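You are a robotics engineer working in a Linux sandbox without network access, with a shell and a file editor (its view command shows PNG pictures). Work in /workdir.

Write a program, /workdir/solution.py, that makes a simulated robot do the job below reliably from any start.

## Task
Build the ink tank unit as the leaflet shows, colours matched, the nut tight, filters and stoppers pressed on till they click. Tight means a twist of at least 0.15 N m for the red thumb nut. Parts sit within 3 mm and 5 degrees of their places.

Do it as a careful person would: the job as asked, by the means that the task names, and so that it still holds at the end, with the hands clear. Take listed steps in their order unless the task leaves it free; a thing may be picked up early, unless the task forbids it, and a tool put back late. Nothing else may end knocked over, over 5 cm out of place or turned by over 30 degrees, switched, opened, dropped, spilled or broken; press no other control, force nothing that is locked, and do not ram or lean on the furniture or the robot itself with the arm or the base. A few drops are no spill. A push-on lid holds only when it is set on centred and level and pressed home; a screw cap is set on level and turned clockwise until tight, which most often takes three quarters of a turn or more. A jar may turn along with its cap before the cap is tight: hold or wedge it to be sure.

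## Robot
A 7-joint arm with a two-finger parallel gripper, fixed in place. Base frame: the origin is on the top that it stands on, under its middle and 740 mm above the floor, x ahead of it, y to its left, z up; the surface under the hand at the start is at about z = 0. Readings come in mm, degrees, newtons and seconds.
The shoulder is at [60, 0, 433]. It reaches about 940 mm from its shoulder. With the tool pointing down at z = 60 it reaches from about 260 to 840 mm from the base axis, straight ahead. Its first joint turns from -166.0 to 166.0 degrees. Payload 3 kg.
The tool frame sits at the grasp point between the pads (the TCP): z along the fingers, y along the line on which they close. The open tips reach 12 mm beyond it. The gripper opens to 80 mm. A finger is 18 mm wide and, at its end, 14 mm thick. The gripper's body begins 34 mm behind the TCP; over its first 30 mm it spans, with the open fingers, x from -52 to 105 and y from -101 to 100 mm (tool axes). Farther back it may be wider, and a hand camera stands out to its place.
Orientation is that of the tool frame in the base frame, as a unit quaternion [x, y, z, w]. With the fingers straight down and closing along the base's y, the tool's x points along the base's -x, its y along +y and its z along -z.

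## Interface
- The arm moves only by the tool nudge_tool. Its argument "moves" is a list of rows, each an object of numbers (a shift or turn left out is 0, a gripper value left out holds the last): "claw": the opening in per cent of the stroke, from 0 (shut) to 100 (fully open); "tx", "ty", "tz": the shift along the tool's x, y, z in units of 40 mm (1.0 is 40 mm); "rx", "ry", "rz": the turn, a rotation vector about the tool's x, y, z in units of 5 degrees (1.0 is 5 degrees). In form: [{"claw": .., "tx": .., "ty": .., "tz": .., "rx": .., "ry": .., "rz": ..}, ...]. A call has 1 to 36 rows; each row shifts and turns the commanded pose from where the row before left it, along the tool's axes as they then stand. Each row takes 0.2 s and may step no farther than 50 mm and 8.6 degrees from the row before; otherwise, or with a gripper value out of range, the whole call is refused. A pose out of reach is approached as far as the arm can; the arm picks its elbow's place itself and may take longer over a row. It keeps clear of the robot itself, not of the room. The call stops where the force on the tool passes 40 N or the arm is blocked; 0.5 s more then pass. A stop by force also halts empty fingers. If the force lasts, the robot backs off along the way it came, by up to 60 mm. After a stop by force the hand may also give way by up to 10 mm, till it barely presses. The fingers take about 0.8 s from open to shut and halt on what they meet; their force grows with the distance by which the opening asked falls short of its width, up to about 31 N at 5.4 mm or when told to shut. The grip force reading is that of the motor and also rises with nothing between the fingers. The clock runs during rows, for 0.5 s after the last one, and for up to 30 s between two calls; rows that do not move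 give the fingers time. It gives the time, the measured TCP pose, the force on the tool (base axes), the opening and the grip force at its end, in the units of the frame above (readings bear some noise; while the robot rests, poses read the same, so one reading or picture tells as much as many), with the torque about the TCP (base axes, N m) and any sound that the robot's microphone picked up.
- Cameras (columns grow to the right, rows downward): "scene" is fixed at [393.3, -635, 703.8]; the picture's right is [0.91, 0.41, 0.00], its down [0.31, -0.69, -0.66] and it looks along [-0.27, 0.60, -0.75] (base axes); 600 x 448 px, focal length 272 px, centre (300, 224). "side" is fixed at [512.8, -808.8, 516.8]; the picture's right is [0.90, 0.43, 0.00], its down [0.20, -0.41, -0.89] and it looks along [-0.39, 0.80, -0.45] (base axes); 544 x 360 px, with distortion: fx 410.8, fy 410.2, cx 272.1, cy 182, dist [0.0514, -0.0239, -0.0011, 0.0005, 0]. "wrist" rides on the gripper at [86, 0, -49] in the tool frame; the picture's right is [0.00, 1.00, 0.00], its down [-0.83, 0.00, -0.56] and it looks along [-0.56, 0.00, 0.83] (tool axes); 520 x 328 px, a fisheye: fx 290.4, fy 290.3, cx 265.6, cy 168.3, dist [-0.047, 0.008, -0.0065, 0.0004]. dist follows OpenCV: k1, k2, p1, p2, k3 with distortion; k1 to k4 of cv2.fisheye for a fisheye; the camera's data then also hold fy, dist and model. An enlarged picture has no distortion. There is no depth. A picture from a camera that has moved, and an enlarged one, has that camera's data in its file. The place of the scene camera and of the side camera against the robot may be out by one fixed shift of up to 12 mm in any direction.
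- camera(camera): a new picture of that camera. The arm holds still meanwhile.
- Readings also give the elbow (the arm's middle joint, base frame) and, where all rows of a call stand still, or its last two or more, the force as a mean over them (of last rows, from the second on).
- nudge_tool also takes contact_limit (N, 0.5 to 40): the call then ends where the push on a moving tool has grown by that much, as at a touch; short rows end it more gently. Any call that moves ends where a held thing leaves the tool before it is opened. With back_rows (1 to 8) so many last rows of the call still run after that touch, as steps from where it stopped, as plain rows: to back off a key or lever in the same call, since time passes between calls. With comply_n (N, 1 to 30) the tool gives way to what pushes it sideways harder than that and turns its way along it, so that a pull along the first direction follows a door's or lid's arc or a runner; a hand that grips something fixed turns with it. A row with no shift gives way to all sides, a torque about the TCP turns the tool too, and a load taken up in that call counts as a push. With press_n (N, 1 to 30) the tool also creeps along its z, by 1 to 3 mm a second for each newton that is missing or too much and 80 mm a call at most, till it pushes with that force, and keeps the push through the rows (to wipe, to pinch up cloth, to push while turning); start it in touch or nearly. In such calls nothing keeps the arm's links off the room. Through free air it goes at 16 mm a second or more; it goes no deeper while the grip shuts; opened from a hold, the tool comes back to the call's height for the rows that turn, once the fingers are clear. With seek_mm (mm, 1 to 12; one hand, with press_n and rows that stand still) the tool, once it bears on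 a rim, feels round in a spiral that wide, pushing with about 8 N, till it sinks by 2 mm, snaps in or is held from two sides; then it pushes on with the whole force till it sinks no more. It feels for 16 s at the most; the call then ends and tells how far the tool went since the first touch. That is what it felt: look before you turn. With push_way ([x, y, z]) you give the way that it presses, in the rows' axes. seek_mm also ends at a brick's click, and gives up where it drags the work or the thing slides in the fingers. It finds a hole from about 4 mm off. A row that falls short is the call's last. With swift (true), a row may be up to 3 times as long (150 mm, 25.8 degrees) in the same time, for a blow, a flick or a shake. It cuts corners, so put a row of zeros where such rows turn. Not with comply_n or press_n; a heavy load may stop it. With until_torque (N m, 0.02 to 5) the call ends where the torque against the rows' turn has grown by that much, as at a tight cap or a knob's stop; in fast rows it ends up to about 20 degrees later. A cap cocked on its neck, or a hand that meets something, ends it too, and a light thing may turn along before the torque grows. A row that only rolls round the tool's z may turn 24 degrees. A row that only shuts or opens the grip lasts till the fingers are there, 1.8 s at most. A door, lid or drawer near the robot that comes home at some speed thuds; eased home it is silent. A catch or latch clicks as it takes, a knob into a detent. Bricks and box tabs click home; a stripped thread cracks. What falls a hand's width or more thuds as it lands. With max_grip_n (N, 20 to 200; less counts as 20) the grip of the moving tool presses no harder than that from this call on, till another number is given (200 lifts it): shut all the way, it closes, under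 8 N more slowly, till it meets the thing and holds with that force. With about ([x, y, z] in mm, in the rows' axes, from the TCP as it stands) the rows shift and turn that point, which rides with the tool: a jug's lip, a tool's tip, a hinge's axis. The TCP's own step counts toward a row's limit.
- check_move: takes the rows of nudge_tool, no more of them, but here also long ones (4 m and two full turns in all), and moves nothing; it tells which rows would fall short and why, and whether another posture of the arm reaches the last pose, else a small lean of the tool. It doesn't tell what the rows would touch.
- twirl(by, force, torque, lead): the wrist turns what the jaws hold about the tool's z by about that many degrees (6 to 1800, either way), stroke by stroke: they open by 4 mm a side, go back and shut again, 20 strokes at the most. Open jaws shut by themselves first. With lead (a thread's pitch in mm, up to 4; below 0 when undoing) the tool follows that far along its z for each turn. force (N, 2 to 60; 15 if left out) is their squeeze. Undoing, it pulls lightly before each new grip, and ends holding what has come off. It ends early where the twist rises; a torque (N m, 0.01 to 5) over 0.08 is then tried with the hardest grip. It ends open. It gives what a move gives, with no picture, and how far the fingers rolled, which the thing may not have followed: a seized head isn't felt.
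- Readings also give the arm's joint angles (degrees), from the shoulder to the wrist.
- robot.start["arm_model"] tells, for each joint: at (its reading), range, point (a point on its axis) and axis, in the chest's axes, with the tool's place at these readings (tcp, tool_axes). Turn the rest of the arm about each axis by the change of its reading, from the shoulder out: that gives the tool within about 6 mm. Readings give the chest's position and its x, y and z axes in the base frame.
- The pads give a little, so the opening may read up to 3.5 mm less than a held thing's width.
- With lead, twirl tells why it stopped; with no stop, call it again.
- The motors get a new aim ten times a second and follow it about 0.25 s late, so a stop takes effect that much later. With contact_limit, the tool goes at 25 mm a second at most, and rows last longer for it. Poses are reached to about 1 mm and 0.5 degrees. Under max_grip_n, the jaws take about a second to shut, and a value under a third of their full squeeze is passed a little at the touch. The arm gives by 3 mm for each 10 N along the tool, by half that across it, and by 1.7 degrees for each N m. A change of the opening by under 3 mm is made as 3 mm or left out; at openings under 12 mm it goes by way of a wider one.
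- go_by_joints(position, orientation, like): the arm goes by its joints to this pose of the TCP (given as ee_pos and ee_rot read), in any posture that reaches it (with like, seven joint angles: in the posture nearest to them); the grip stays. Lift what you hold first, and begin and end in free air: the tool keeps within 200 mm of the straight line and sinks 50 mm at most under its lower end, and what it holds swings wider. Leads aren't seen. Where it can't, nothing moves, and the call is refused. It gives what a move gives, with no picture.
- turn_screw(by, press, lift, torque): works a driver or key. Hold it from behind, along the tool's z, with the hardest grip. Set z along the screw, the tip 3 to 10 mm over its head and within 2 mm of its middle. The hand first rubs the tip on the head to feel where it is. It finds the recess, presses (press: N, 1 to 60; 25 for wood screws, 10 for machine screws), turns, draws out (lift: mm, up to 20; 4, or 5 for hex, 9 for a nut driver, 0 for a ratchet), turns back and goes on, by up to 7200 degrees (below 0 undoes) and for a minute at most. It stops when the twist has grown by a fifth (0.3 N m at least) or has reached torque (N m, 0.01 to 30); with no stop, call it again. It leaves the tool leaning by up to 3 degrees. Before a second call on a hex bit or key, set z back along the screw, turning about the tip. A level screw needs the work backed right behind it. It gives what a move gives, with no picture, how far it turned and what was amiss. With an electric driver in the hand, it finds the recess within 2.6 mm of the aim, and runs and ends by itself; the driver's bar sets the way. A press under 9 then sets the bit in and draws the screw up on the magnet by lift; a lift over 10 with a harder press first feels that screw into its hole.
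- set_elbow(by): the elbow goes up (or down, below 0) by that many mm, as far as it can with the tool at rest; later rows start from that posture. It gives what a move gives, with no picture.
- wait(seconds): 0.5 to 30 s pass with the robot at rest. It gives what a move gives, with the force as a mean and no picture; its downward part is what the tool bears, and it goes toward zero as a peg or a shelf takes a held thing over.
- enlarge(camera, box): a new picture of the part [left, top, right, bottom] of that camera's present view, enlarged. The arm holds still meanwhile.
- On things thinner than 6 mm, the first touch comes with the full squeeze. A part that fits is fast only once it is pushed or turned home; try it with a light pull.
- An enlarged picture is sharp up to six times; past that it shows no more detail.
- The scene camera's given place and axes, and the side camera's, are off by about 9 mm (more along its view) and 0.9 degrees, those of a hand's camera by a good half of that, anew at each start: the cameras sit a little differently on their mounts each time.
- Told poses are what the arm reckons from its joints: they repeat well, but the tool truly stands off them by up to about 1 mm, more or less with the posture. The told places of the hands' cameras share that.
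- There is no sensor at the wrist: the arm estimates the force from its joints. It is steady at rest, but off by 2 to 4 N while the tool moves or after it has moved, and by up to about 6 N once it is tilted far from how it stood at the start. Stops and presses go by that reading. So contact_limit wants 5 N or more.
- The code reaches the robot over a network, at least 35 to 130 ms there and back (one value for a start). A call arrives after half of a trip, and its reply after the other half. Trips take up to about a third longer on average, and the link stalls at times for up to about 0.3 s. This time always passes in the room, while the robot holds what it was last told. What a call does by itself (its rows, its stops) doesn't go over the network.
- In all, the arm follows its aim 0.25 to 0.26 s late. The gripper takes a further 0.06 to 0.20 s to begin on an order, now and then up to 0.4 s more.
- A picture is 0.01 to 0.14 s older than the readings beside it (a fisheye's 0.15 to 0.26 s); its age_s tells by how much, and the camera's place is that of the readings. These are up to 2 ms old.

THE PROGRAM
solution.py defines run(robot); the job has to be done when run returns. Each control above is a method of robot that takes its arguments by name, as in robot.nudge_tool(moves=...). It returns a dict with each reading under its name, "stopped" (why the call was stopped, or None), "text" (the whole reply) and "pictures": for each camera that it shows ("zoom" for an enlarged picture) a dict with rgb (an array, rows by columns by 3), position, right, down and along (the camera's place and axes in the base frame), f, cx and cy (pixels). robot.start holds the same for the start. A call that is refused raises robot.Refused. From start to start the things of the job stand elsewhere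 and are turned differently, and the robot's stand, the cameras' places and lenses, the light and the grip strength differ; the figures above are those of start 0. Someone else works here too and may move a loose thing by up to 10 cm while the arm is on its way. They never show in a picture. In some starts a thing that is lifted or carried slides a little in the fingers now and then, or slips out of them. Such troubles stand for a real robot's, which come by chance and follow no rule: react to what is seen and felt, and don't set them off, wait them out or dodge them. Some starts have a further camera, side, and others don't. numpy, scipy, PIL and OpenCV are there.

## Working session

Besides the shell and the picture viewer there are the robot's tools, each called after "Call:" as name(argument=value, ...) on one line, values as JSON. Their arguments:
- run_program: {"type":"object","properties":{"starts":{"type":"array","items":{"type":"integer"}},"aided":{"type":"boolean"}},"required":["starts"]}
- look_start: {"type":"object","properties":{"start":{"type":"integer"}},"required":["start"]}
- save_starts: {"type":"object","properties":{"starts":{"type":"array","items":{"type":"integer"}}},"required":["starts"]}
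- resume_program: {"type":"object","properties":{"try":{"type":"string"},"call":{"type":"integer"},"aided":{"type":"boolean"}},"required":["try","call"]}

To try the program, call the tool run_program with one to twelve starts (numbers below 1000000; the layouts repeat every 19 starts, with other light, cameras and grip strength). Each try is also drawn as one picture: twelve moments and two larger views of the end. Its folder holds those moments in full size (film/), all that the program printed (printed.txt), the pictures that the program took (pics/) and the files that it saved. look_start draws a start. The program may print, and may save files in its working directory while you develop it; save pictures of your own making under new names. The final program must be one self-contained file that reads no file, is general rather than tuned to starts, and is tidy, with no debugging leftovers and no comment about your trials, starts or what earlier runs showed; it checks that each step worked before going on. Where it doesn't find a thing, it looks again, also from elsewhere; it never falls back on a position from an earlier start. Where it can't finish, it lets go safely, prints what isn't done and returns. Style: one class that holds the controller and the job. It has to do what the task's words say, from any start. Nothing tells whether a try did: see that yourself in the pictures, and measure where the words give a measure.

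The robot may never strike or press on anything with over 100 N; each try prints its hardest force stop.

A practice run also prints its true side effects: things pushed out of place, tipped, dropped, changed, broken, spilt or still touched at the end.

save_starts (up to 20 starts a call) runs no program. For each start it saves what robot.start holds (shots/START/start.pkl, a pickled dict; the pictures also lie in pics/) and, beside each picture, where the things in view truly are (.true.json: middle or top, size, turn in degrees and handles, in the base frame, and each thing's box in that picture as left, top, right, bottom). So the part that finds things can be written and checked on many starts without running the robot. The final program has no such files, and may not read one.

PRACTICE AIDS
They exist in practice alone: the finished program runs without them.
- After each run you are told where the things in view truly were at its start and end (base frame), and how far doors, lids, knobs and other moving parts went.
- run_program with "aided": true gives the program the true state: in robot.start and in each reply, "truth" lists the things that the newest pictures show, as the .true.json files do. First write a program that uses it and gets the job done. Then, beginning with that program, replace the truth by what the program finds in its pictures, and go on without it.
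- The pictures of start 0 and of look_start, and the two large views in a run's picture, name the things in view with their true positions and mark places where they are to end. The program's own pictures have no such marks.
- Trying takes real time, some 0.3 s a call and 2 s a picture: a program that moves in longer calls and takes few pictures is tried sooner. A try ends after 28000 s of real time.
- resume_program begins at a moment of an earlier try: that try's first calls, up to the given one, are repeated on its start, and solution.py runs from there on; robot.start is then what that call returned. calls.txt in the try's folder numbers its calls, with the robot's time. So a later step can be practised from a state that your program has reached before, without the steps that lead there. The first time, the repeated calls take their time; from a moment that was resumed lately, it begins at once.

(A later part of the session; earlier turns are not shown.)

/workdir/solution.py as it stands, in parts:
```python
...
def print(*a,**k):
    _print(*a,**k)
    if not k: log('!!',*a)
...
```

View /workdir/runs/064_start144/film.png

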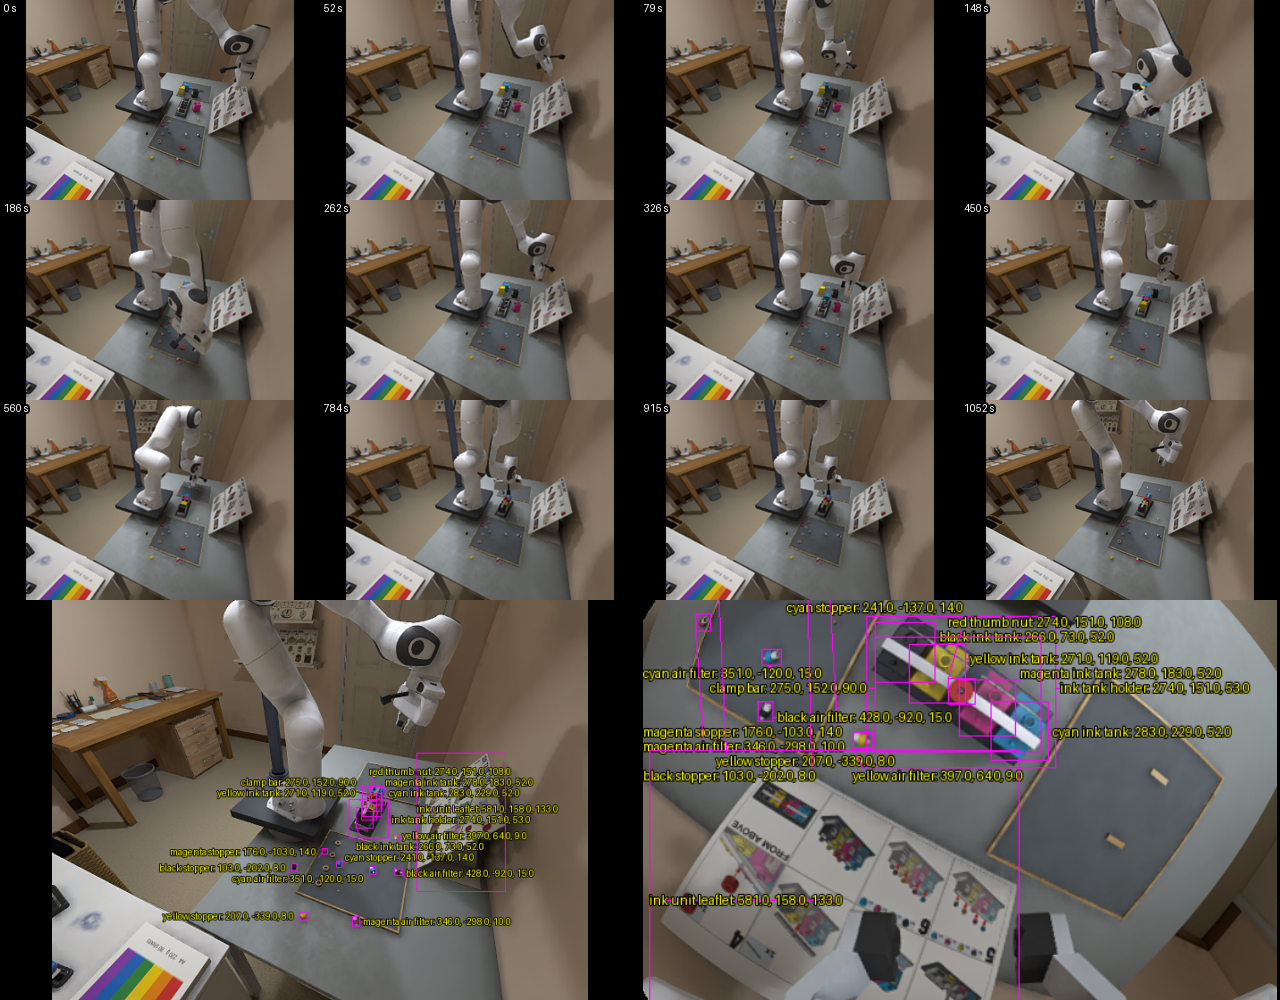

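```bash
cd /workdir; sed -n '388,402p' runs/064_start144/calls.txt | cut -c1-420; echo; grep -h "#39[4-9] \|#49[0-9] " runs/064_start144/log.txt | cut -c1-260; for d in runs/064_* runs/058_* runs/04[6-9]_*; do echo -n "$(basename $d): "; grep twirl $d/log.txt | head -3 | sed -E 's/.*twirl \{[^}]*\} \[ *([-0-9.]+) +([-0-9.]+) +([-0-9.]+) *\].*gap ([0-9.]+) (\[[^]]*\]).*/\1,\2,\3 \5/' | tr -s ' ' | tr '\n' ' '; echo; done | grep ": 2[5-9]"
```

```text
388 682.2 s wait
389 682.4 s enlarge
390 683.5 s wait
391 683.6 s enlarge
392 685.1 s nudge_tool
393 688.2 s nudge_tool
394 689.3 s nudge_tool
395 707.8 s twirl
396 708.6 s nudge_tool
397 710.0 s nudge_tool
398 711.1 s wait
399 711.2 s check_move
400 711.3 s check_move
401 711.4 s check_move
402 711.5 s check_move

   #394 nudge_tool {'contact_limit': 7.0} [266.6 150.5 115.2] F [-1.7 -0.4 -2.3] gap 23.3  stopped in row 2: the force on the tool changed by as much as was asked 
   #395 twirl {'by': 300} [272.2 154.3 116.1] F [-0.6  0.1 -0.9] gap 37.6 [  -2.   19.   18.  161. -106.    6.   14.] strokes: 3 
   #399 check_move would fall short: row 1, 2, 3, 4, 5 (row 1: joint 4 at its end (1 is at the shoulder); short by 8.0 mm and 0.0 degrees; no clear posture reaches the l
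   #490 check_move would fall short: row 2, 3, 4, 5, 6, 7, 8, 9, 10 (row 2: the arm would meet the robot's body; short by 9.0 mm and 0.0 degrees; another posture of the 
   #491 check_move would fall short: row 2, 3, 4, 5, 6, 7, 8, 9, 10 (row 2: the arm would meet the robot's body; short by 9.0 mm and 0.0 degrees; another posture of the 
   #492 check_move would fall short: row 2, 3, 4, 5, 6, 7, 8, 9, 10 (row 2: the arm would meet the robot's body; short by 9.0 mm and 0.0 degrees; another posture of the 
   #493 check_move would fall short: row 2, 3, 4, 5, 6, 7, 8, 9, 10 (row 2: the arm would meet the robot's body; short by 9.0 mm and 0.0 degrees; another posture of the 
   #494 check_move would fall short: row 2, 3, 4, 5, 6, 7, 8, 9, 10 (row 2: the arm would meet the robot's body; short by 9.0 mm and 0.0 degrees; another posture of the 
   #495 check_move would fall short: row 2, 3, 4, 5, 6, 7, 8, 9, 10 (row 2: the arm would meet the robot's body; short by 9.0 mm and 0.0 degrees; another posture of the 
   #496 check_move would fall short: row 2, 3, 4, 5, 6, 7, 8, 9, 10, 11, 12 (row 2: the arm would meet the robot's body; short by 10.0 mm and 0.0 degrees; another postur
   #499 nudge_tool {} [272.8 154.2 156.1] F [-0.6 -1.  -1.7] gap 37.6  out of reach, approached as far as the arm can: row 1 (row 1: the arm would meet the robot's body; short by 10.0 mm and 0.0 degrees) 
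064_start144: 272.2,154.3,116.1 [ -2. 19. 18. 161. -106. 6. 14.] 
064_start148: 266.2,48.7,116.3 [ -45. 20. 32. 167. -120. 11. 16.] 265.9,49.3,113.1 [ -28. 19. 19. 164. -127. 7. -33.] 265.3,49.6,113.2 [ -10. 19. 7. 160. -144. 2. -69.] 
064_start150: 262.7,50.2,116.3 [ -43. 20. 30. 167. -122. 9. -18.] 263.1,50.5,113.7 [ -22. 19. 14. 163. -132. 4. -61.] 263.8,50.1,114. [ -55. 24. 39. 168. -118. 15. 35.] 
064_start152: 266.,49.5,116.8 [ -37. 19. 24. 166. -121. 7. -25.] 266.1,49.6,113.3 [ -14. 20. 8. 161. -138. 1. -62.] 265.9,49.8,113.6 [ -47. 22. 32. 167. -118. 11. 29.] 
064_start154: 266.1,49.9,115.5 [ -42. 20. 30. 167. -120. 10. 5.] 266.6,51.,112.8 [ -26. 20. 17. 164. -127. 6. -43.] 266.1,49.5,112. [ -5. 20. 3. 159. -144. -0. -78.] 
064_start155: 265.9,149.5,116.5 [ -0. 19. 15. 162. -105. 5. 19.] 265.8,149.9,113.3 [ 7. 19. 9. 161. -108. 3. -37.] 265.2,149.6,113.4 [ -14. 21. 27. 163. -105. 10. 76.] 
058_start133: 265.,50.,117.4 [ -26. 18. 16. 166. -118. 5. -34.] 265.,49.7,117.4 [ -50. 20. 36. 168. -113. 12. 76.] 264.8,48.7,116.4 [ -38. 19. 26. 167. -117. 8. 22.] 
058_start135: 266.6,50.9,116.7 [ -43. 20. 31. 167. -119. 11. 46.] 265.8,50.,117.2 [ -30. 18. 21. 166. -124. 8. -6.] 266.1,49.9,116.1 [ -14. 18. 9. 164. -130. 4. -55.] 
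058_start136: 266.2,149.9,115.4 [ 1. 20. 13. 162. -107. 3. -30.] 266.,150.4,114.9 [ -18. 22. 30. 163. -103. 10. 83.] 265.4,148.3,114.6 [ -12. 21. 25. 162. -106. 8. 28.] 
058_start139: 266.4,49.9,114.9 [ -42. 20. 30. 167. -119. 12. 51.] 267.7,49.5,115.4 [ -32. 18. 23. 166. -123. 8. -2.] 267.6,50.3,114.6 [ -18. 18. 12. 164. -130. 5. -52.] 
058_start140: 264.2,50.,116.4 [ -45. 20. 33. 167. -120. 12. 46.] 265.6,49.5,116.5 [ -33. 18. 23. 166. -124. 8. -8.] 263.8,49.9,117.6 [ -16. 18. 10. 164. -132. 4. -55.] 
058_start141: 266.6,49.1,116.2 [ -41. 19. 29. 167. -118. 10. 49.] 266.7,49.,115.8 [ -30. 18. 20. 166. -120. 7. -6.] 266.4,49.8,114.4 [ -16. 18. 9. 163. -129. 4. -52.] 
058_start143: 266.,249.2,114.8 [ 64. 18. -2. 163. 41. -1. -4.] 265.9,249.6,114.1 [ 81. 20. -15. 159. 62. 5. 100.] 265.9,248.9,112.7 [ 66. 19. -4. 162. 40. 1. 57.] 
046_start59: 268.1,51.3,114.7 [ -36. 19. 25. 166. -117. 9. 1.] 268.,51.4,114.5 [ -16. 18. 9. 163. -125. 3. -47.] 267.2,51.8,114.5 [ -46. 21. 33. 167. -115. 12. 57.] 
046_start60: 265.2,149.7,116. [ -2. 19. 16. 162. -105. 5. 9.] 265.7,149.8,116.8 [ 12. 19. 4. 160. -112. -0. -42.] 265.1,150.6,116.5 [ -14. 21. 26. 163. -105. 8. 68.] 
046_start64: 267.1,50.,113.3 [ 6. 19. -3. 159. -150. -0. -67.] 268.3,50.,113.8 [ -35. 19. 25. 166. -123. 10. 13.] 267.2,50.2,112.7 [ -23. 18. 17. 164. -129. 8. -38.] 
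046_start67: 265.7,249.8,114.6 [ 58. 18. 2. 164. 31. -4. -13.] 265.7,251.3,114.2 [ 77. 20. -10. 159. 65. 2. 82.] 265.8,249.8,113.5 [ 64. 19. -2. 163. 40. -3. 43.] 
046_start72: 266.5,50.8,115.2 [ -42. 20. 30. 167. -119. 10. 16.] 266.6,50.9,115.9 [ -27. 18. 18. 164. -126. 6. -33.] 265.8,49.9,114.9 [ -7. 19. 4. 160. -142. 0. -71.] 
046_start74: 274.6,51.6,115.3 [ -37. 20. 25. 165. -119. 8. -23.] 274.2,53.,116. [ -59. 24. 43. 168. -113. 16. 86.] 274.7,52.7,115.6 [ -45. 21. 32. 166. -118. 11. 36.] 
047_start76: 264.9,49.2,115.3 [ -32. 19. 20. 166. -120. 6. -37.] 265.8,49.5,114.5 [ -8. 20. 3. 160. -136. -1. -73.] 264.9,48.7,115.2 [ -42. 20. 28. 167. -116. 9. 16.] 
047_start82: 266.,49.8,115.5 [ -43. 20. 30. 166. -121. 10. -10.] 265.9,49.7,115. [ -22. 19. 14. 163. -130. 3. -56.] 266.,49.5,115.3 [ -56. 23. 40. 168. -119. 14. 44.] 
047_start83: 267.1,48.8,120.3 [ -34. 17. 22. 167. -113. 7. 16.] 267.6,48.3,119.9 [ -19. 17. 10. 166. -116. 3. -39.] 267.6,47.8,119. [ -44. 19. 30. 168. -110. 10. 70.] 
047_start84: 265.,49.3,116.3 [ -34. 19. 22. 166. -121. 6. -30.] 264.4,50.3,115.7 [ -12. 19. 6. 161. -137. 0. -66.] 263.7,49.,116.4 [ -49. 21. 33. 167. -118. 10. 24.] 
047_start87: 266.5,149.2,116.4 [ -6. 20. 19. 162. -108. 6. 10.] 266.6,149.1,117. [ 8. 19. 7. 160. -116. 1. -39.] 265.3,148.4,117.2 [ -22. 22. 33. 163. -110. 10. 69.] 
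047_start89: 265.8,49.4,116.4 [ -42. 20. 28. 166. -120. 9. -20.] 265.2,50.4,115.8 [ -20. 19. 12. 163. -131. 3. -62.] 265.1,49.6,115.5 [ -54. 23. 38. 168. -119. 14. 36.] 
048_start101: 266.6,49.6,115. [ -45. 20. 33. 167. -118. 12. 40.] 266.1,50.1,115.2 [ -32. 18. 22. 166. -122. 8. -14.] 266.8,50.8,114.9 [ -17. 18. 11. 164. -130. 5. -61.] 
048_start78: 266.6,49.,115.3 [ -32. 19. 21. 165. -120. 6. -35.] 266.8,48.9,114.9 [ -9. 20. 4. 160. -136. -1. -73.] 265.1,49.1,115.1 [ -42. 20. 28. 166. -117. 9. 19.] 
048_start79: 266.2,149.3,115.3 [ -1. 20. 15. 162. -106. 4. -30.] 265.5,149.4,115. [ -19. 22. 31. 163. -104. 10. 84.] 265.6,149.7,114.4 [ -12. 21. 25. 162. -106. 8. 28.] 
048_start86: 265.7,250.5,115.3 [ 55. 18. 0. 165. 15. -4. -19.] 265.,250.4,115.6 [ 71. 19. -5. 160. 59. 1. 67.] 264.9,249.6,114.5 [ 59. 18. 0. 164. 31. -3. 30.] 
048_start91: 266.5,49.5,116.2 [ -37. 20. 24. 166. -120. 7. -29.] 266.1,49.7,115.9 [ -11. 19. 5. 161. -136. -0. -65.] 265.5,50.1,115.3 [ -47. 21. 32. 167. -117. 10. 26.] 
048_start93: 266.6,49.9,114.2 [ -43. 21. 30. 166. -120. 10. 1.] 267.,50.8,113.6 [ -23. 19. 15. 163. -129. 4. -45.] 267.3,50.1,114. [ -55. 24. 39. 168. -117. 15. 55.] 
048_start95: 266.3,49.8,115.6 [ -45. 21. 30. 166. -121. 9. -25.] 265.7,51.1,115.6 [ -23. 20. 14. 162. -136. 2. -63.] 266.,50.5,114.9 [ -59. 25. 40. 168. -120. 14. 30.] 
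049_start102: 266.8,49.5,116.4 [ -39. 20. 26. 166. -121. 8. -28.] 266.,50.6,115.8 [ -17. 19. 11. 162. -135. 2. -67.] 266.4,49.9,116.1 [ -52. 22. 36. 167. -119. 13. 28.] 
049_start103: 265.6,49.8,116.6 [ -45. 20. 32. 167. -120. 11. 16.] 265.1,50.,117. [ -29. 18. 20. 165. -127. 6. -33.] 265.3,49.6,116.4 [ -9. 18. 6. 161. -140. 2. -73.] 
049_start105: 265.3,249.5,113.7 [ 54. 18. 0. 166. 12. -5. -23.] 265.2,251.1,112.9 [ 63. 20. 3. 160. 62. -3. 59.] 265.4,250.1,112.1 [ 58. 19. 2. 165. 27. -6. 28.] 
```

```bash
cd /workdir; for d in runs/064_*; do echo -n "$(basename $d): "; grep twirl $d/log.txt | sed -E 's/.*twirl \{[^}]*\} \[ *([-0-9.]+) +([-0-9.]+) +([-0-9.]+) *\].*gap ([0-9.]+).*/\3/' | tr '\n' ' '; echo; done; grep -l "robot's body" runs/0[4-6]*/log.txt | while read f; do echo "$f $(grep -c "robot's body" $f)"; done; sed -n '/== cyan tank/,$p' runs/064_start146/log.txt | grep -v "examine .* tray" | cut -c1-200 | head -120
```

```text
064_start144: 116.1 
064_start145: 115.6 113. 113.4 112.1 113.4 112.7 113.3 112.9 
064_start146: 
064_start147: 114.8 113.1 111.6 113. 112.4 112.3 111.7 113.8 
064_start148: 116.3 113.1 113.2 114. 113.6 114.2 113.7 112.2 
064_start149: 115.1 112.5 112.2 111. 112.3 112.3 112. 112.1 
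064_start150: 116.3 113.7 114. 114. 113.3 114. 113.6 113. 
064_start151: 116.5 111.8 113.4 113.1 112.2 112.5 112.9 112.5 
064_start152: 116.8 113.3 113.6 114.1 113.5 113.7 113.3 113.2 
064_start153: 115. 113. 111.6 113. 112.5 112.7 113.5 112.6 
064_start154: 115.5 112.8 112. 112.7 113.1 113.5 113.7 111.9 113.1 112.9 
064_start155: 116.5 113.3 113.4 112.1 113.2 114. 112.9 112.8 
runs/040_start10/log.txt 2
runs/041_start29/log.txt 61
runs/042_start5/log.txt 61
runs/046_start59/log.txt 1
runs/046_start67/log.txt 61
runs/048_start86/log.txt 1
runs/064_start144/log.txt 720
== cyan tank call 106 t 199 cpu 111
  sight50 examine cyan tank ['0.80/9.1', '0.80/8.9', '0.80/8.9'] [107.  308.3  36.4] axis [-0.  0.  1.]  4.0s
  fit51 examine cyan tank share 0.70 ev 6.8 moved [-0.3  0.4 -0. ] [-0.  -0.  -0.1] 
  fit54 watch_tanks yellow tank share 0.82 ev 4.5 moved [-1.  0.  1.] [ 0.4 -0.7  0.3] 
  take55 cost 7.2 w 50 tool z [0.65, -0.24, -0.72] at [104.6 309.4  73.7] part in hand [-49.3   0.   54.4] 0.2s
  fit56 close_on cyan tank share 0.78 ev 5.6 moved [ 0.8 -0.2 -0. ] [ 0.   0.  -0.3] 
   #123 nudge_tool {'contact_limit': 7.0} [105.  309.1  74. ] F [-0.7 -1.1 -2.7] gap 58.0   
  lower left 0.0
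   #124 nudge_tool {} [105.  309.2  74.1] F [-0.7 -1.2 -2.6] gap 50.0   
  fit57 check_grip cyan tank share 0.76 ev 4.6 moved [ 0.   0.9 -1.2] [ 0.1  0.2 -0.1] 
  fit58 check_grip cyan tank share 0.76 ev 4.6 moved [ 0.   0.9 -1.2] [ 0.1  0.2 -0.1] 
  fit59 check_grip cyan tank share 0.77 ev 4.7 moved [ 0.   0.9 -1.2] [ 0.1  0.2 -0.1] 
  fit60 check_grip cyan tank share 0.77 ev 4.7 moved [ 0.   0.9 -1.2] [ 0.1  0.2 -0.1] 
  fit61 check_grip cyan tank share 0.77 ev 4.7 moved [ 0.   6.8 -1.8] [10.1  0.2 -0.2] 
  fit62 check_grip cyan tank share 0.54 ev 1.8 moved [ 0.1 -3.1 -1.4] [-7.1  0.1 -0.4] 
  fit63 check_grip cyan tank share 0.29 ev -1.8 moved [-0.3  1.6 -4. ] [ 5.3  0.2 -0.3] 
  fit64 check_grip cyan tank share 0.50 ev 1.2 moved [-0.2 -2.9 -3. ] [-7.2 -0.1  0. ] 
  fit65 check_grip cyan tank share 0.25 ev -2.3 moved [-1.6 -4.7 -2.1] [ 1.9  0.1 -2.4] 
  fit66 check_grip cyan tank share 0.39 ev -0.2 moved [ 2.4 -1.4 -0.1] [ 0.  -0.6 -0.3] 
  fit67 sight_unit holder share 0.08 ev -4.9 moved [-1.   0.4  0. ] [-0.   0.  -0.6] 
  fit68 sight_unit holder share 0.17 ev -3.6 moved [-7.1 -4.2 -0. ] [-0.  -0.  -0.7] 
!! Trouble with the cyan tank: the unit is no longer where it was.
  RECOVER
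== cyan tank call 136 t 244 cpu 117
  sight69 examine holder ['0.77/11.0', '0.24/-4.9', '0.22/-5.4'] [205.4  55.5  15.4] axis [-0. -0.  1.]  5.4s
  fit70 examine holder share 0.76 ev 10.9 moved [-0.1 -0.   0. ] [ 0. -0.  0.] 
   #147 nudge_tool {'contact_limit': 7.0} [290.5 416.9  80.2] F [-0.9  0.   2.5] gap 50.0   
  lower left 0.0
  laid
  SLIDE holder [75.9 -6.7 -0. ]
  fit73 close_on holder share 0.85 ev 9.7 moved [-0.9 -0.4 -0. ] [ 0.   0.  -0.1] 
   #158 nudge_tool {'contact_limit': 7.0} [206.9  55.9 100.3] F [-0.3  2.1  0.8] gap 14.3   
  lower left 0.0
   #159 nudge_tool {} [206.9  55.9 100.2] F [-0.3  2.4  0.9] gap 5.3   
   #161 nudge_tool {'contact_limit': 25.0} [225.6  55.2 102.8] F [-0.3  0.6 -5.9] gap 5.3  stopped in row 8: the force on the tool changed by as much as was asked 
  sight74 examine holder ['0.81/12.3', '0.40/-0.1', '0.38/-0.5'] [210.6  54.1  15.1] axis [-0. -0.  1.]  4.6s
  fit75 examine holder share 0.80 ev 12.1 moved [-0.1 -0.1 -0. ] [ 0. -0.  0.] 
  SLIDE holder [70.7 -5.1 -0. ]
  fit78 close_on holder share 0.87 ev 10.3 moved [-0.3 -0.2 -0. ] [-0.  0. -0.] 
   #189 nudge_tool {'contact_limit': 7.0} [213.   54.9  99. ] F [-0.1  1.1  2.5] gap 14.3   
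  lower left 0.0
   #190 nudge_tool {} [213.   55.1  99. ] F [-0.2  1.9  2.4] gap 5.3   
   #192 nudge_tool {'contact_limit': 25.0} [233.4  53.6 100.9] F [-0.9  1.  -7.8] gap 5.3  stopped in row 9: the force on the tool changed by as much as was asked 
  sight79 examine holder ['0.81/12.3', '0.40/-0.0', '0.35/-1.5'] [221.   52.3  15.1] axis [-0. -0.  1.]  4.5s
  fit80 examine holder share 0.80 ev 12.0 moved [-0.1 -0.  -0. ] [ 0. -0.  0.] 
  SLIDE holder [60.3 -2.9 -0. ]
  fit83 close_on holder share 0.90 ev 11.2 moved [-0.4 -0.3 -0. ] [ 0.  0. -0.] 
   #221 nudge_tool {'contact_limit': 7.0} [222.9  52.1  99.3] F [-0.6  1.2  1.2] gap 14.3   
  lower left 0.0
   #222 nudge_tool {} [222.9  52.3  99.4] F [-1.1  1.9  1.5] gap 5.4   
   #224 nudge_tool {'contact_limit': 25.0} [236.4  51.7 102.3] F [-2.8  3.4 -4.9] gap 5.4  stopped in row 7: the force on the tool changed by as much as was asked 
  sight84 examine holder ['0.81/12.3', '0.39/-0.2', '0.39/-0.2'] [223.6  51.3  15.1] axis [-0. -0.  1.]  4.6s
  fit85 examine holder share 0.80 ev 12.0 moved [-0.1 -0.  -0. ] [ 0. -0.  0.] 
  SLIDE holder [57.7 -1.6 -0. ]
  fit88 close_on holder share 0.89 ev 10.8 moved [-0.6  0.2 -0. ] [0. 0. 0.] 
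   #247 nudge_tool {'contact_limit': 7.0} [224.2  51.4 100.1] F [0.  1.3 1.9] gap 14.5   
  lower left 0.0
   #248 nudge_tool {} [224.3  51.5 100.1] F [0.  2.3 2.2] gap 5.4   
   #250 nudge_tool {'contact_limit': 25.0} [235.7  51.6 102.6] F [-3.   2.9 -1.6] gap 5.4  stopped in row 7: the force on the tool changed by as much as was asked 
  sight89 examine holder ['0.81/12.3', '0.41/0.3', '0.40/0.0'] [224.4  51.4  15.1] axis [-0. -0.  1.]  4.5s
  fit90 examine holder share 0.80 ev 12.0 moved [-0.1 -0.  -0. ] [-0. -0.  0.] 
  SLIDE holder [57.  -1.8 -0. ]
  fit93 close_on holder share 0.90 ev 11.1 moved [-0.6 -0.1 -0. ] [0. 0. 0.] 
   #273 nudge_tool {'contact_limit': 7.0} [227.   50.9  99.4] F [-0.4  0.8  1.2] gap 14.5   
  lower left 0.0
   #274 nudge_tool {} [227.   51.3  99.4] F [-0.1  1.5  2.3] gap 5.4   
   #276 nudge_tool {'contact_limit': 25.0} [238.8  51.3 102.4] F [-2.1  2.1 -2.9] gap 5.4  stopped in row 7: the force on the tool changed by as much as was asked 
  sight94 examine holder ['0.81/12.4', '0.40/0.1', '0.40/-0.0'] [225.1  51.   15.1] axis [-0. -0.  1.]  4.6s
  fit95 examine holder share 0.81 ev 12.2 moved [-0.1 -0.  -0. ] [ 0. -0.  0.] 
  SLIDE holder [56.3 -1.2 -0. ]
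  fit98 close_on holder share 0.89 ev 10.8 moved [-0.7  0.1 -0. ] [ 0.  0. -0.] 
   #299 nudge_tool {'contact_limit': 7.0} [226.9  50.8  99.5] F [-0.2  1.2  2. ] gap 14.5   
  lower left 0.0
   #300 nudge_tool {} [226.9  50.9  99.5] F [-0.5  2.3  2. ] gap 5.4   
   #302 nudge_tool {'contact_limit': 25.0} [241.3  50.9 103.4] F [-3.2  1.2 -0.8] gap 5.4  stopped in row 7: the force on the tool changed by as much as was asked 
  sight99 examine holder ['0.81/12.3', '0.41/0.2', '0.36/-1.2'] [225.5  50.9  15. ] axis [-0. -0.  1.]  4.4s
  fit100 examine holder share 0.80 ev 11.9 moved [-0.1 -0.1 -0. ] [ 0. -0.  0.] 
  SLIDE holder [55.9 -1.1 -0. ]
  fit103 close_on holder share 0.88 ev 10.6 moved [-0.9 -0.3 -0. ] [ 0.  0. -0.] 
   #330 nudge_tool {'contact_limit': 7.0} [227.3  50.3  99.9] F [-0.9  1.   2.5] gap 14.5   
  lower left 0.0
   #331 nudge_tool {} [227.3  50.6  99.9] F [-0.7  2.6  2.5] gap 5.4   
   #333 nudge_tool {'contact_limit': 25.0} [242.6  50.5 103.2] F [-2.   2.1 -2.8] gap 5.4  stopped in row 8: the force on the tool changed by as much as was asked 
  sight104 examine holder ['0.81/12.3', '0.42/0.4', '0.34/-1.8'] [227.3  50.3  15. ] axis [-0. -0.  1.]  4.9s
  fit105 examine holder share 0.80 ev 11.9 moved [-0.1 -0.1 -0. ] [ 0. -0.  0.] 
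  SLIDE holder [54.1 -0.2 -0. ]
  fit108 close_on holder share 0.87 ev 10.4 moved [-1.1 -0.2 -0. ] [ 0.  0. -0.] 
   #361 nudge_tool {'contact_limit': 7.0} [228.1  50.1  99.4] F [-0.2  1.   1.4] gap 14.5   
  lower left 0.0
   #362 nudge_tool {} [228.1  50.2  99.3] F [-0.5  1.3  1.7] gap 5.4   
   #364 nudge_tool {'contact_limit': 25.0} [237.9  50.2 101.9] F [-3.1  2.  -1.3] gap 5.4  stopped in row 6: the force on the tool changed by as much as was asked 
  sight109 examine holder ['0.81/12.2', '0.40/0.1', '0.37/-1.0'] [227.5  50.2  14.9] axis [-0. -0.  1.]  4.6s
  fit110 examine holder share 0.79 ev 11.6 moved [-0.2 -0.1 -0. ] [ 0. -0.  0.] 
  SLIDE holder [53.9 -0.1 -0. ]
  fit113 close_on holder share 0.87 ev 10.6 moved [-0.7 -0.  -0. ] [ 0.  0. -0.] 
   #392 nudge_tool {'contact_limit': 7.0} [228.9  49.7  99.9] F [0.  0.3 1.9] gap 14.5   
  lower left 0.0
   #393 nudge_tool {} [229.   49.9  99.9] F [0.2 1.3 1.9] gap 5.4   
   #395 nudge_tool {'contact_limit': 25.0} [240.9  50.  102.7] F [-2.   1.9 -3.5] gap 5.4  stopped in row 7: the force on the tool changed by as much as was asked 
  sight114 examine holder ['0.81/12.4', '0.39/-0.3', '0.34/-1.8'] [228.   49.8  15. ] axis [-0. -0.  1.]  4.5s
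  fit115 examine holder share 0.80 ev 12.1 moved [-0.1 -0.1 -0. ] [ 0. -0.  0.] 
  SLIDE holder [53.4  0.4 -0. ]
  fit118 close_on holder share 0.90 ev 11.0 moved [-0.4 -0.4 -0. ] [ 0.  0. -0.] 
   #424 nudge_tool {'contact_limit': 7.0} [230.6  49.8  98.6] F [0.3 1.4 2.8] gap 14.5   
  lower left 0.0
   #425 nudge_tool {} [230.6  49.8  98.6] F [0.2 1.4 2.8] gap 5.4   
   #427 nudge_tool {'contact_limit': 25.0} [241.1  49.9 101.6] F [-2.7  1.5  1.3] gap 5.4  stopped in row 6: the force on the tool changed by as much as was asked 
  sight119 examine holder ['0.81/12.2', '0.39/-0.2', '0.34/-1.9'] [228.3  49.6  15. ] axis [-0. -0.  1.]  4.5s
  fit120 examine holder share 0.80 ev 11.9 moved [-0.1 -0.  -0. ] [ 0. -0.  0.] 
  SLIDE holder [53.1  0.8 -0. ]
  fit123 close_on holder share 0.90 ev 11.1 moved [-0.7 -0.1 -0. ] [ 0.  0. -0.] 
   #455 nudge_tool {'contact_limit': 7.0} [229.7  49.4  98.9] F [-0.5  1.7  2.4] gap 14.5   
  lower left 0.0
   #456 nudge_tool {} [229.7  49.6  98.9] F [-0.7  2.4  2.7] gap 5.4   
   #458 nudge_tool {'contact_limit': 25.0} [242.2  49.5 101.8] F [-2.4  1.7 -1.5] gap 5.4  stopped in row 7: the force on the tool changed by as much as was asked 
  sight124 examine holder ['0.79/12.1', '0.42/0.6', '0.40/-0.1'] [228.8  49.5  14.8] axis [ 0. -0.  1.]  4.6s
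  fit125 examine holder share 0.77 ev 11.6 moved [-0.  -0.2 -0. ] [-0. -0.  0.] 
  SLIDE holder [52.5  1.2 -0. ]
  fit128 close_on holder share 0.87 ev 10.5 moved [-0.7 -0.2 -0. ] [ 0.  0. -0.] 
   #484 nudge_tool {'contact_limit': 7.0} [230.8  48.9  99.1] F [0.4 0.9 2.1] gap 14.5   
```

```bash
cd /workdir; python3 dev/rp.py 064_start146 69 124 123; sed -n '/fit128 /,$p' runs/064_start146/log.txt | grep -E "^==|take|laid|!!|SLIDE|shifts" | cut -c1-170 | head -70
```

```text
  take138 cost 3.0 w 50 tool z [-0.04, -0.24, -0.97] at [290.4 415.7  75.5] part in hand [-16.    0.   67.3] 0.2s
== magenta tank call 542 t 927 cpu 212
  take168 None 0.2s
  take169 cost 3.4 w 50 tool z [-0.23, -0.06, -0.97] at [371.3  99.1  69.5] part in hand [-16.    0.   67.3] 0.4s
  laid
== magenta tank call 567 t 968 cpu 217
  take177 None 0.2s
  take178 cost 3.2 w 40 tool z [-0.0, 0.0, -1.0] at [387.1 131.   69.6] part in hand [-0.  -0.  69.3] 0.4s
  laid
== yellow tank call 589 t 1005 cpu 223
  take185 None 0.2s
  take186 cost 3.2 w 40 tool z [0.0, 0.0, -1.0] at [239.8 305.8  75.6] part in hand [-0.  -0.  69.3] 0.4s
  laid
== yellow tank call 612 t 1042 cpu 228
  take194 None 0.2s
  take195 cost 3.0 w 50 tool z [-0.0, 0.0, -1.0] at [305.5 290.3  75.6] part in hand [ 0.  -0.  69.3] 0.4s
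  laid
== black tank call 634 t 1086 cpu 241
  take202 None 0.1s
  take203 cost 3.0 w 50 tool z [0.0, -0.0, -1.0] at [442.9  -1.4  69.6] part in hand [-0.   0.  69.3] 0.4s
  laid
== black tank call 659 t 1127 cpu 246
  take210 None 0.2s
  take211 cost 3.0 w 40 tool z [0.0, 0.0, -1.0] at [429.   51.1  69.6] part in hand [ 0.  -0.  69.3] 0.4s
  laid
== magenta tank call 683 t 1164 cpu 251
  take219 None 0.2s
  take220 cost 2.8 w 50 tool z [0.0, 0.0, -1.0] at [386.3 250.8  75.6] part in hand [-0.  -0.  69.3] 0.4s
  laid
== magenta tank call 705 t 1200 cpu 256
  take228 None 0.3s
  take229 cost 2.8 w 50 tool z [0.0, 0.0, -1.0] at [386.6 250.4  75.6] part in hand [-0.   0.  69.3] 0.4s
  laid
== yellow tank call 727 t 1236 cpu 262
  take236 None 0.2s
  take237 cost 3.2 w 50 tool z [-0.0, 0.0, -1.0] at [265.6 287.1  75.6] part in hand [-0.  -0.  69.3] 0.4s
  laid
== yellow tank call 749 t 1273 cpu 268
  take244 None 0.2s
  take245 cost 3.2 w 50 tool z [-0.0, 0.0, -1.0] at [265.8 287.6  75.6] part in hand [-0.  -0.  69.3] 0.4s
  laid
== black tank call 771 t 1309 cpu 274
  take252 None 0.2s
  take253 cost 3.0 w 50 tool z [0.0, 0.0, -1.0] at [430.1  50.5  69.6] part in hand [-0.   0.  69.3] 0.4s
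  laid
== black tank call 795 t 1348 cpu 280
  take260 None 0.2s
  take261 cost 3.0 w 50 tool z [0.0, 0.0, -1.0] at [427.3  50.7  69.6] part in hand [ 0.  -0.  69.3] 0.4s
  laid
== magenta tank call 819 t 1386 cpu 285
  take269 None 0.3s
  take270 cost 2.8 w 50 tool z [0.0, 0.0, -1.0] at [386.7 250.1  75.6] part in hand [-0.   0.  69.3] 0.5s
  laid
== magenta tank call 841 t 1422 cpu 292
  take278 None 0.2s
  take279 cost 2.8 w 50 tool z [0.0, 0.0, -1.0] at [385.9 250.4  75.6] part in hand [-0.  -0.  69.3] 0.4s
  laid
== yellow tank call 863 t 1459 cpu 297
  take286 None 0.3s
  take287 cost 3.2 w 50 tool z [-0.0, 0.0, -1.0] at [265.1 290.3  75.6] part in hand [ 0.  -0.  69.3] 0.5s
  laid
== yellow tank call 884 t 1494 cpu 303
  take294 None 0.2s
  take295 cost 3.2 w 50 tool z [-0.0, 0.0, -1.0] at [266.3 289.3  75.6] part in hand [-0.  -0.  69.3] 0.4s
  laid
== black tank call 906 t 1531 cpu 309
  take302 None 0.2s
  take303 cost 3.0 w 50 tool z [0.0, 0.0, -1.0] at [428.   50.   69.6] part in hand [-0.   0.  69.3] 0.4s
  laid
== black tank call 930 t 1568 cpu 314
```

View /tmp/a.png

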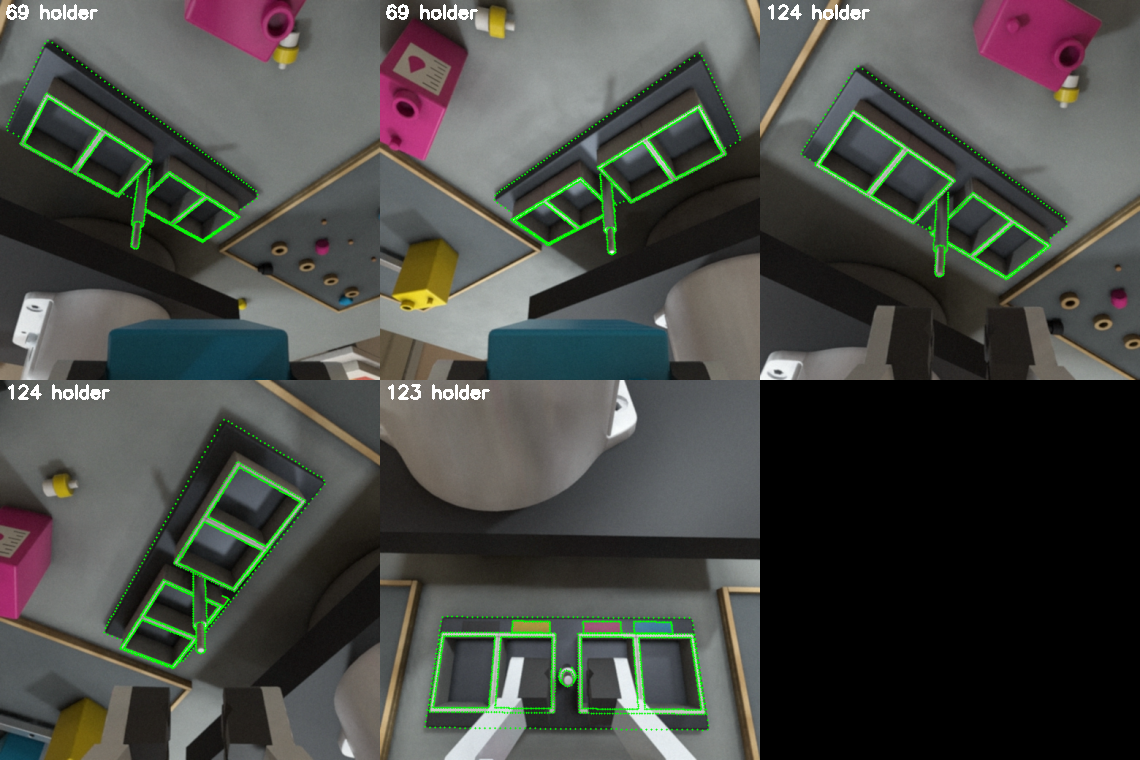

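```bash
cd /workdir; cat > /tmp/x_tw.py <<'E'
import numpy as np
def run(robot):
    s=robot.start
    print(s['ee_pos'],s['ee_rot'],s['joint angles'])
    print(robot.check_move(moves=[{'rz':1.6}]*20)['text'])
    r=robot.twirl(by=300,torque=0.25,lead=1.0); print(r['text'])
    for i in range(3):
        r=robot.twirl(by=300,torque=0.25,lead=1.0); print(r['text'])
E
cp /tmp/x_tw.py solution.py; grep -n "laid" -B2 -A3 runs/064_start146/log.txt | head -12 | cut -c1-150; sed -n '146,152p' runs/064_start146/calls.txt
```

```text
82-   #147 nudge_tool {'contact_limit': 7.0} [290.5 416.9  80.2] F [-0.9  0.   2.5] gap 50.0   
83-  lower left 0.0
84:  laid
85-  SLIDE holder [75.9 -6.7 -0. ]
86-  fit73 close_on holder share 0.85 ev 9.7 moved [-0.9 -0.4 -0. ] [ 0.   0.  -0.1] 
87-   #158 nudge_tool {'contact_limit': 7.0} [206.9  55.9 100.3] F [-0.3  2.1  0.8] gap 14.3   
--
257-   #565 nudge_tool {'contact_limit': 7.0} [388.6 132.   69.2] F [0.5 0.1 1.9] gap 50.0  stopped in row 18: the force on the tool changed by as muc
258-  lower left 2.2
259:  laid
260-== magenta tank call 567 t 968 cpu 217
261-  sight171 examine magenta tank ['0.80/8.7', '0.80/8.4', '0.80/8.4'] [387.2 131.2  36.2] axis [0. 0. 1.]  3.6s
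146 266.2 s go_by_joints
147 270.6 s nudge_tool
148 271.6 s nudge_tool
149 273.2 s nudge_tool
150 275.4 s nudge_tool
151 276.5 s go_by_joints
152 278.1 s go_by_joints
```

Call:
resume_program(try="064_start144", call=394)

```text
start 144: the program ran to its end; ended at 779 s after 5 calls; force stops 0; side effects: none; picture: runs/065_start144/film.png
truly, at the start (base frame, mm): ink tank holder middle [266.0, 150.0, 53.0], turned -90.0 degrees; cyan ink tank middle [222.0, 408.0, 48.0], turned -167.0 degrees; magenta ink tank middle [366.0, 156.0, 42.0], turned -62.0 degrees; yellow ink tank middle [195.0, 340.0, 48.0], turned -90.0 degrees; black ink tank middle [320.0, 336.0, 48.0], turned -61.0 degrees; clamp bar middle [286.0, 460.0, 19.0], turned 0.0 degrees; cyan stopper middle [240.0, -137.0, 14.0], turned 36.0 degrees; cyan air filter middle [352.0, -119.0, 15.0], turned 126.0 degrees; magenta stopper middle [175.0, -103.0, 14.0], turned 8.0 degrees; magenta air filter middle [346.0, -298.0, 10.0], turned -34.0 degrees; yellow stopper middle [207.0, -339.0, 8.0], turned 60.0 degrees; yellow air filter middle [397.0, 64.0, 9.0], turned -83.0 degrees; black stopper middle [103.0, -202.0, 8.0], turned 99.0 degrees; black air filter middle [428.0, -91.0, 15.0], turned 173.0 degrees; red thumb nut middle [351.0, -215.0, 14.0], turned -60.0 degrees; ink unit leaflet middle [581.0, 158.0, 133.0], turned -91.0 degrees
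truly, at the end (base frame, mm): ink tank holder middle [266.0, 150.0, 53.0], turned -90.0 degrees; cyan ink tank middle [267.0, 228.0, 52.0], turned -90.0 degrees; magenta ink tank middle [266.0, 182.0, 52.0], turned -90.0 degrees; yellow ink tank middle [266.0, 118.0, 52.0], turned -90.0 degrees; black ink tank middle [266.0, 71.0, 52.0], turned -90.0 degrees; clamp bar middle [267.0, 150.0, 90.0], turned 90.0 degrees; cyan stopper middle [241.0, -137.0, 14.0], turned 10.0 degrees; cyan air filter middle [351.0, -120.0, 15.0], turned -145.0 degrees; magenta stopper middle [176.0, -103.0, 14.0], turned -15.0 degrees; magenta air filter middle [346.0, -298.0, 10.0], turned -34.0 degrees; yellow stopper middle [207.0, -339.0, 8.0], turned 60.0 degrees; yellow air filter middle [397.0, 64.0, 9.0], turned -83.0 degrees; black stopper middle [103.0, -202.0, 8.0], turned 99.0 degrees; black air filter middle [428.0, -92.0, 15.0], turned -98.0 degrees; red thumb nut middle [266.0, 150.0, 105.0], turned -3.0 degrees; ink unit leaflet middle [581.0, 158.0, 133.0], turned -91.0 degrees
[266.8, 150.2, 114.7] [0.922, 0.387, 0.014, -0.004] [23.5, 20.1, -4.2, 157.0, -123.7, -2.4, -82.3]
every row is in reach
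time: 705.2
ee_pos: [267.1, 149.8, 115.1]
ee_rot: [0.795, -0.607, 0.008, -0.015]
force: [-1.2, 0.0, -0.7]
mean force: [-1.09, -0.01, -1.32]
ft_torque: [-0.12, -0.22, 0.16]
finger_gap: 37.6
gripper_force: 0.0
joint angles: [-8.0, 20.0, 22.3, 162.0, -109.0, 7.5, 16.8]
elbow: [242.0, 6.0, 704.1]
chest position: [-0.2, 0.0, 433.1]
chest axes: [[1.0, 0.0, 0.0], [0.0, 1.0, 0.0], [0.0, 0.0, 1.0]]
fingers rolled: 300.0
strokes: 3
time: 733.4
ee_pos: [266.2, 150.5, 115.3]
ee_rot: [0.992, -0.127, 0.015, -0.015]
force: [-1.3, 1.3, -1.8]
mean force: [-0.82, 0.65, -1.85]
ft_torque: [-0.28, -0.22, 0.02]
finger_gap: 37.6
gripper_force: 0.1
joint angles: [2.2, 19.4, 13.6, 160.5, -114.8, 4.0, -35.6]
elbow: [240.0, 26.0, 704.1]
chest position: [-0.2, 0.0, 433.1]
chest axes: [[1.0, 0.0, 0.0], [0.0, 1.0, 0.0], [0.0, 0.0, 1.0]]
fingers rolled: 300.0
strokes: 4
time: 752.2
ee_pos: [265.9, 149.5, 115.4]
ee_rot: [-0.385, 0.923, 0.004, 0.019]
force: [-1.6, -0.2, -1.8]
mean force: [-1.74, -0.17, -2.3]
ft_torque: [0.01, -0.29, 0.18]
finger_gap: 37.6
gripper_force: 0.1
joint angles: [-21.7, 22.2, 33.9, 163.1, -108.7, 11.9, 73.5]
elbow: [247.1, -24.9, 699.9]
chest position: [-0.2, 0.0, 433.1]
chest axes: [[1.0, 0.0, 0.0], [0.0, 1.0, 0.0], [0.0, 0.0, 1.0]]
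fingers rolled: 300.0
strokes: 3
time: 779.0
ee_pos: [267.2, 149.8, 115.6]
ee_rot: [0.795, -0.606, 0.009, -0.026]
force: [-1.2, -0.3, -2.5]
mean force: [-1.63, -0.69, -2.66]
ft_torque: [-0.03, -0.08, 0.06]
finger_gap: 36.5
gripper_force: 0.1
joint angles: [-13.4, 20.8, 27.0, 161.9, -113.6, 8.8, 20.1]
elbow: [245.1, -5.0, 701.8]
chest position: [-0.2, 0.0, 433.1]
chest axes: [[1.0, 0.0, 0.0], [0.0, 1.0, 0.0], [0.0, 0.0, 1.0]]
fingers rolled: 300.0
strokes: 3
```

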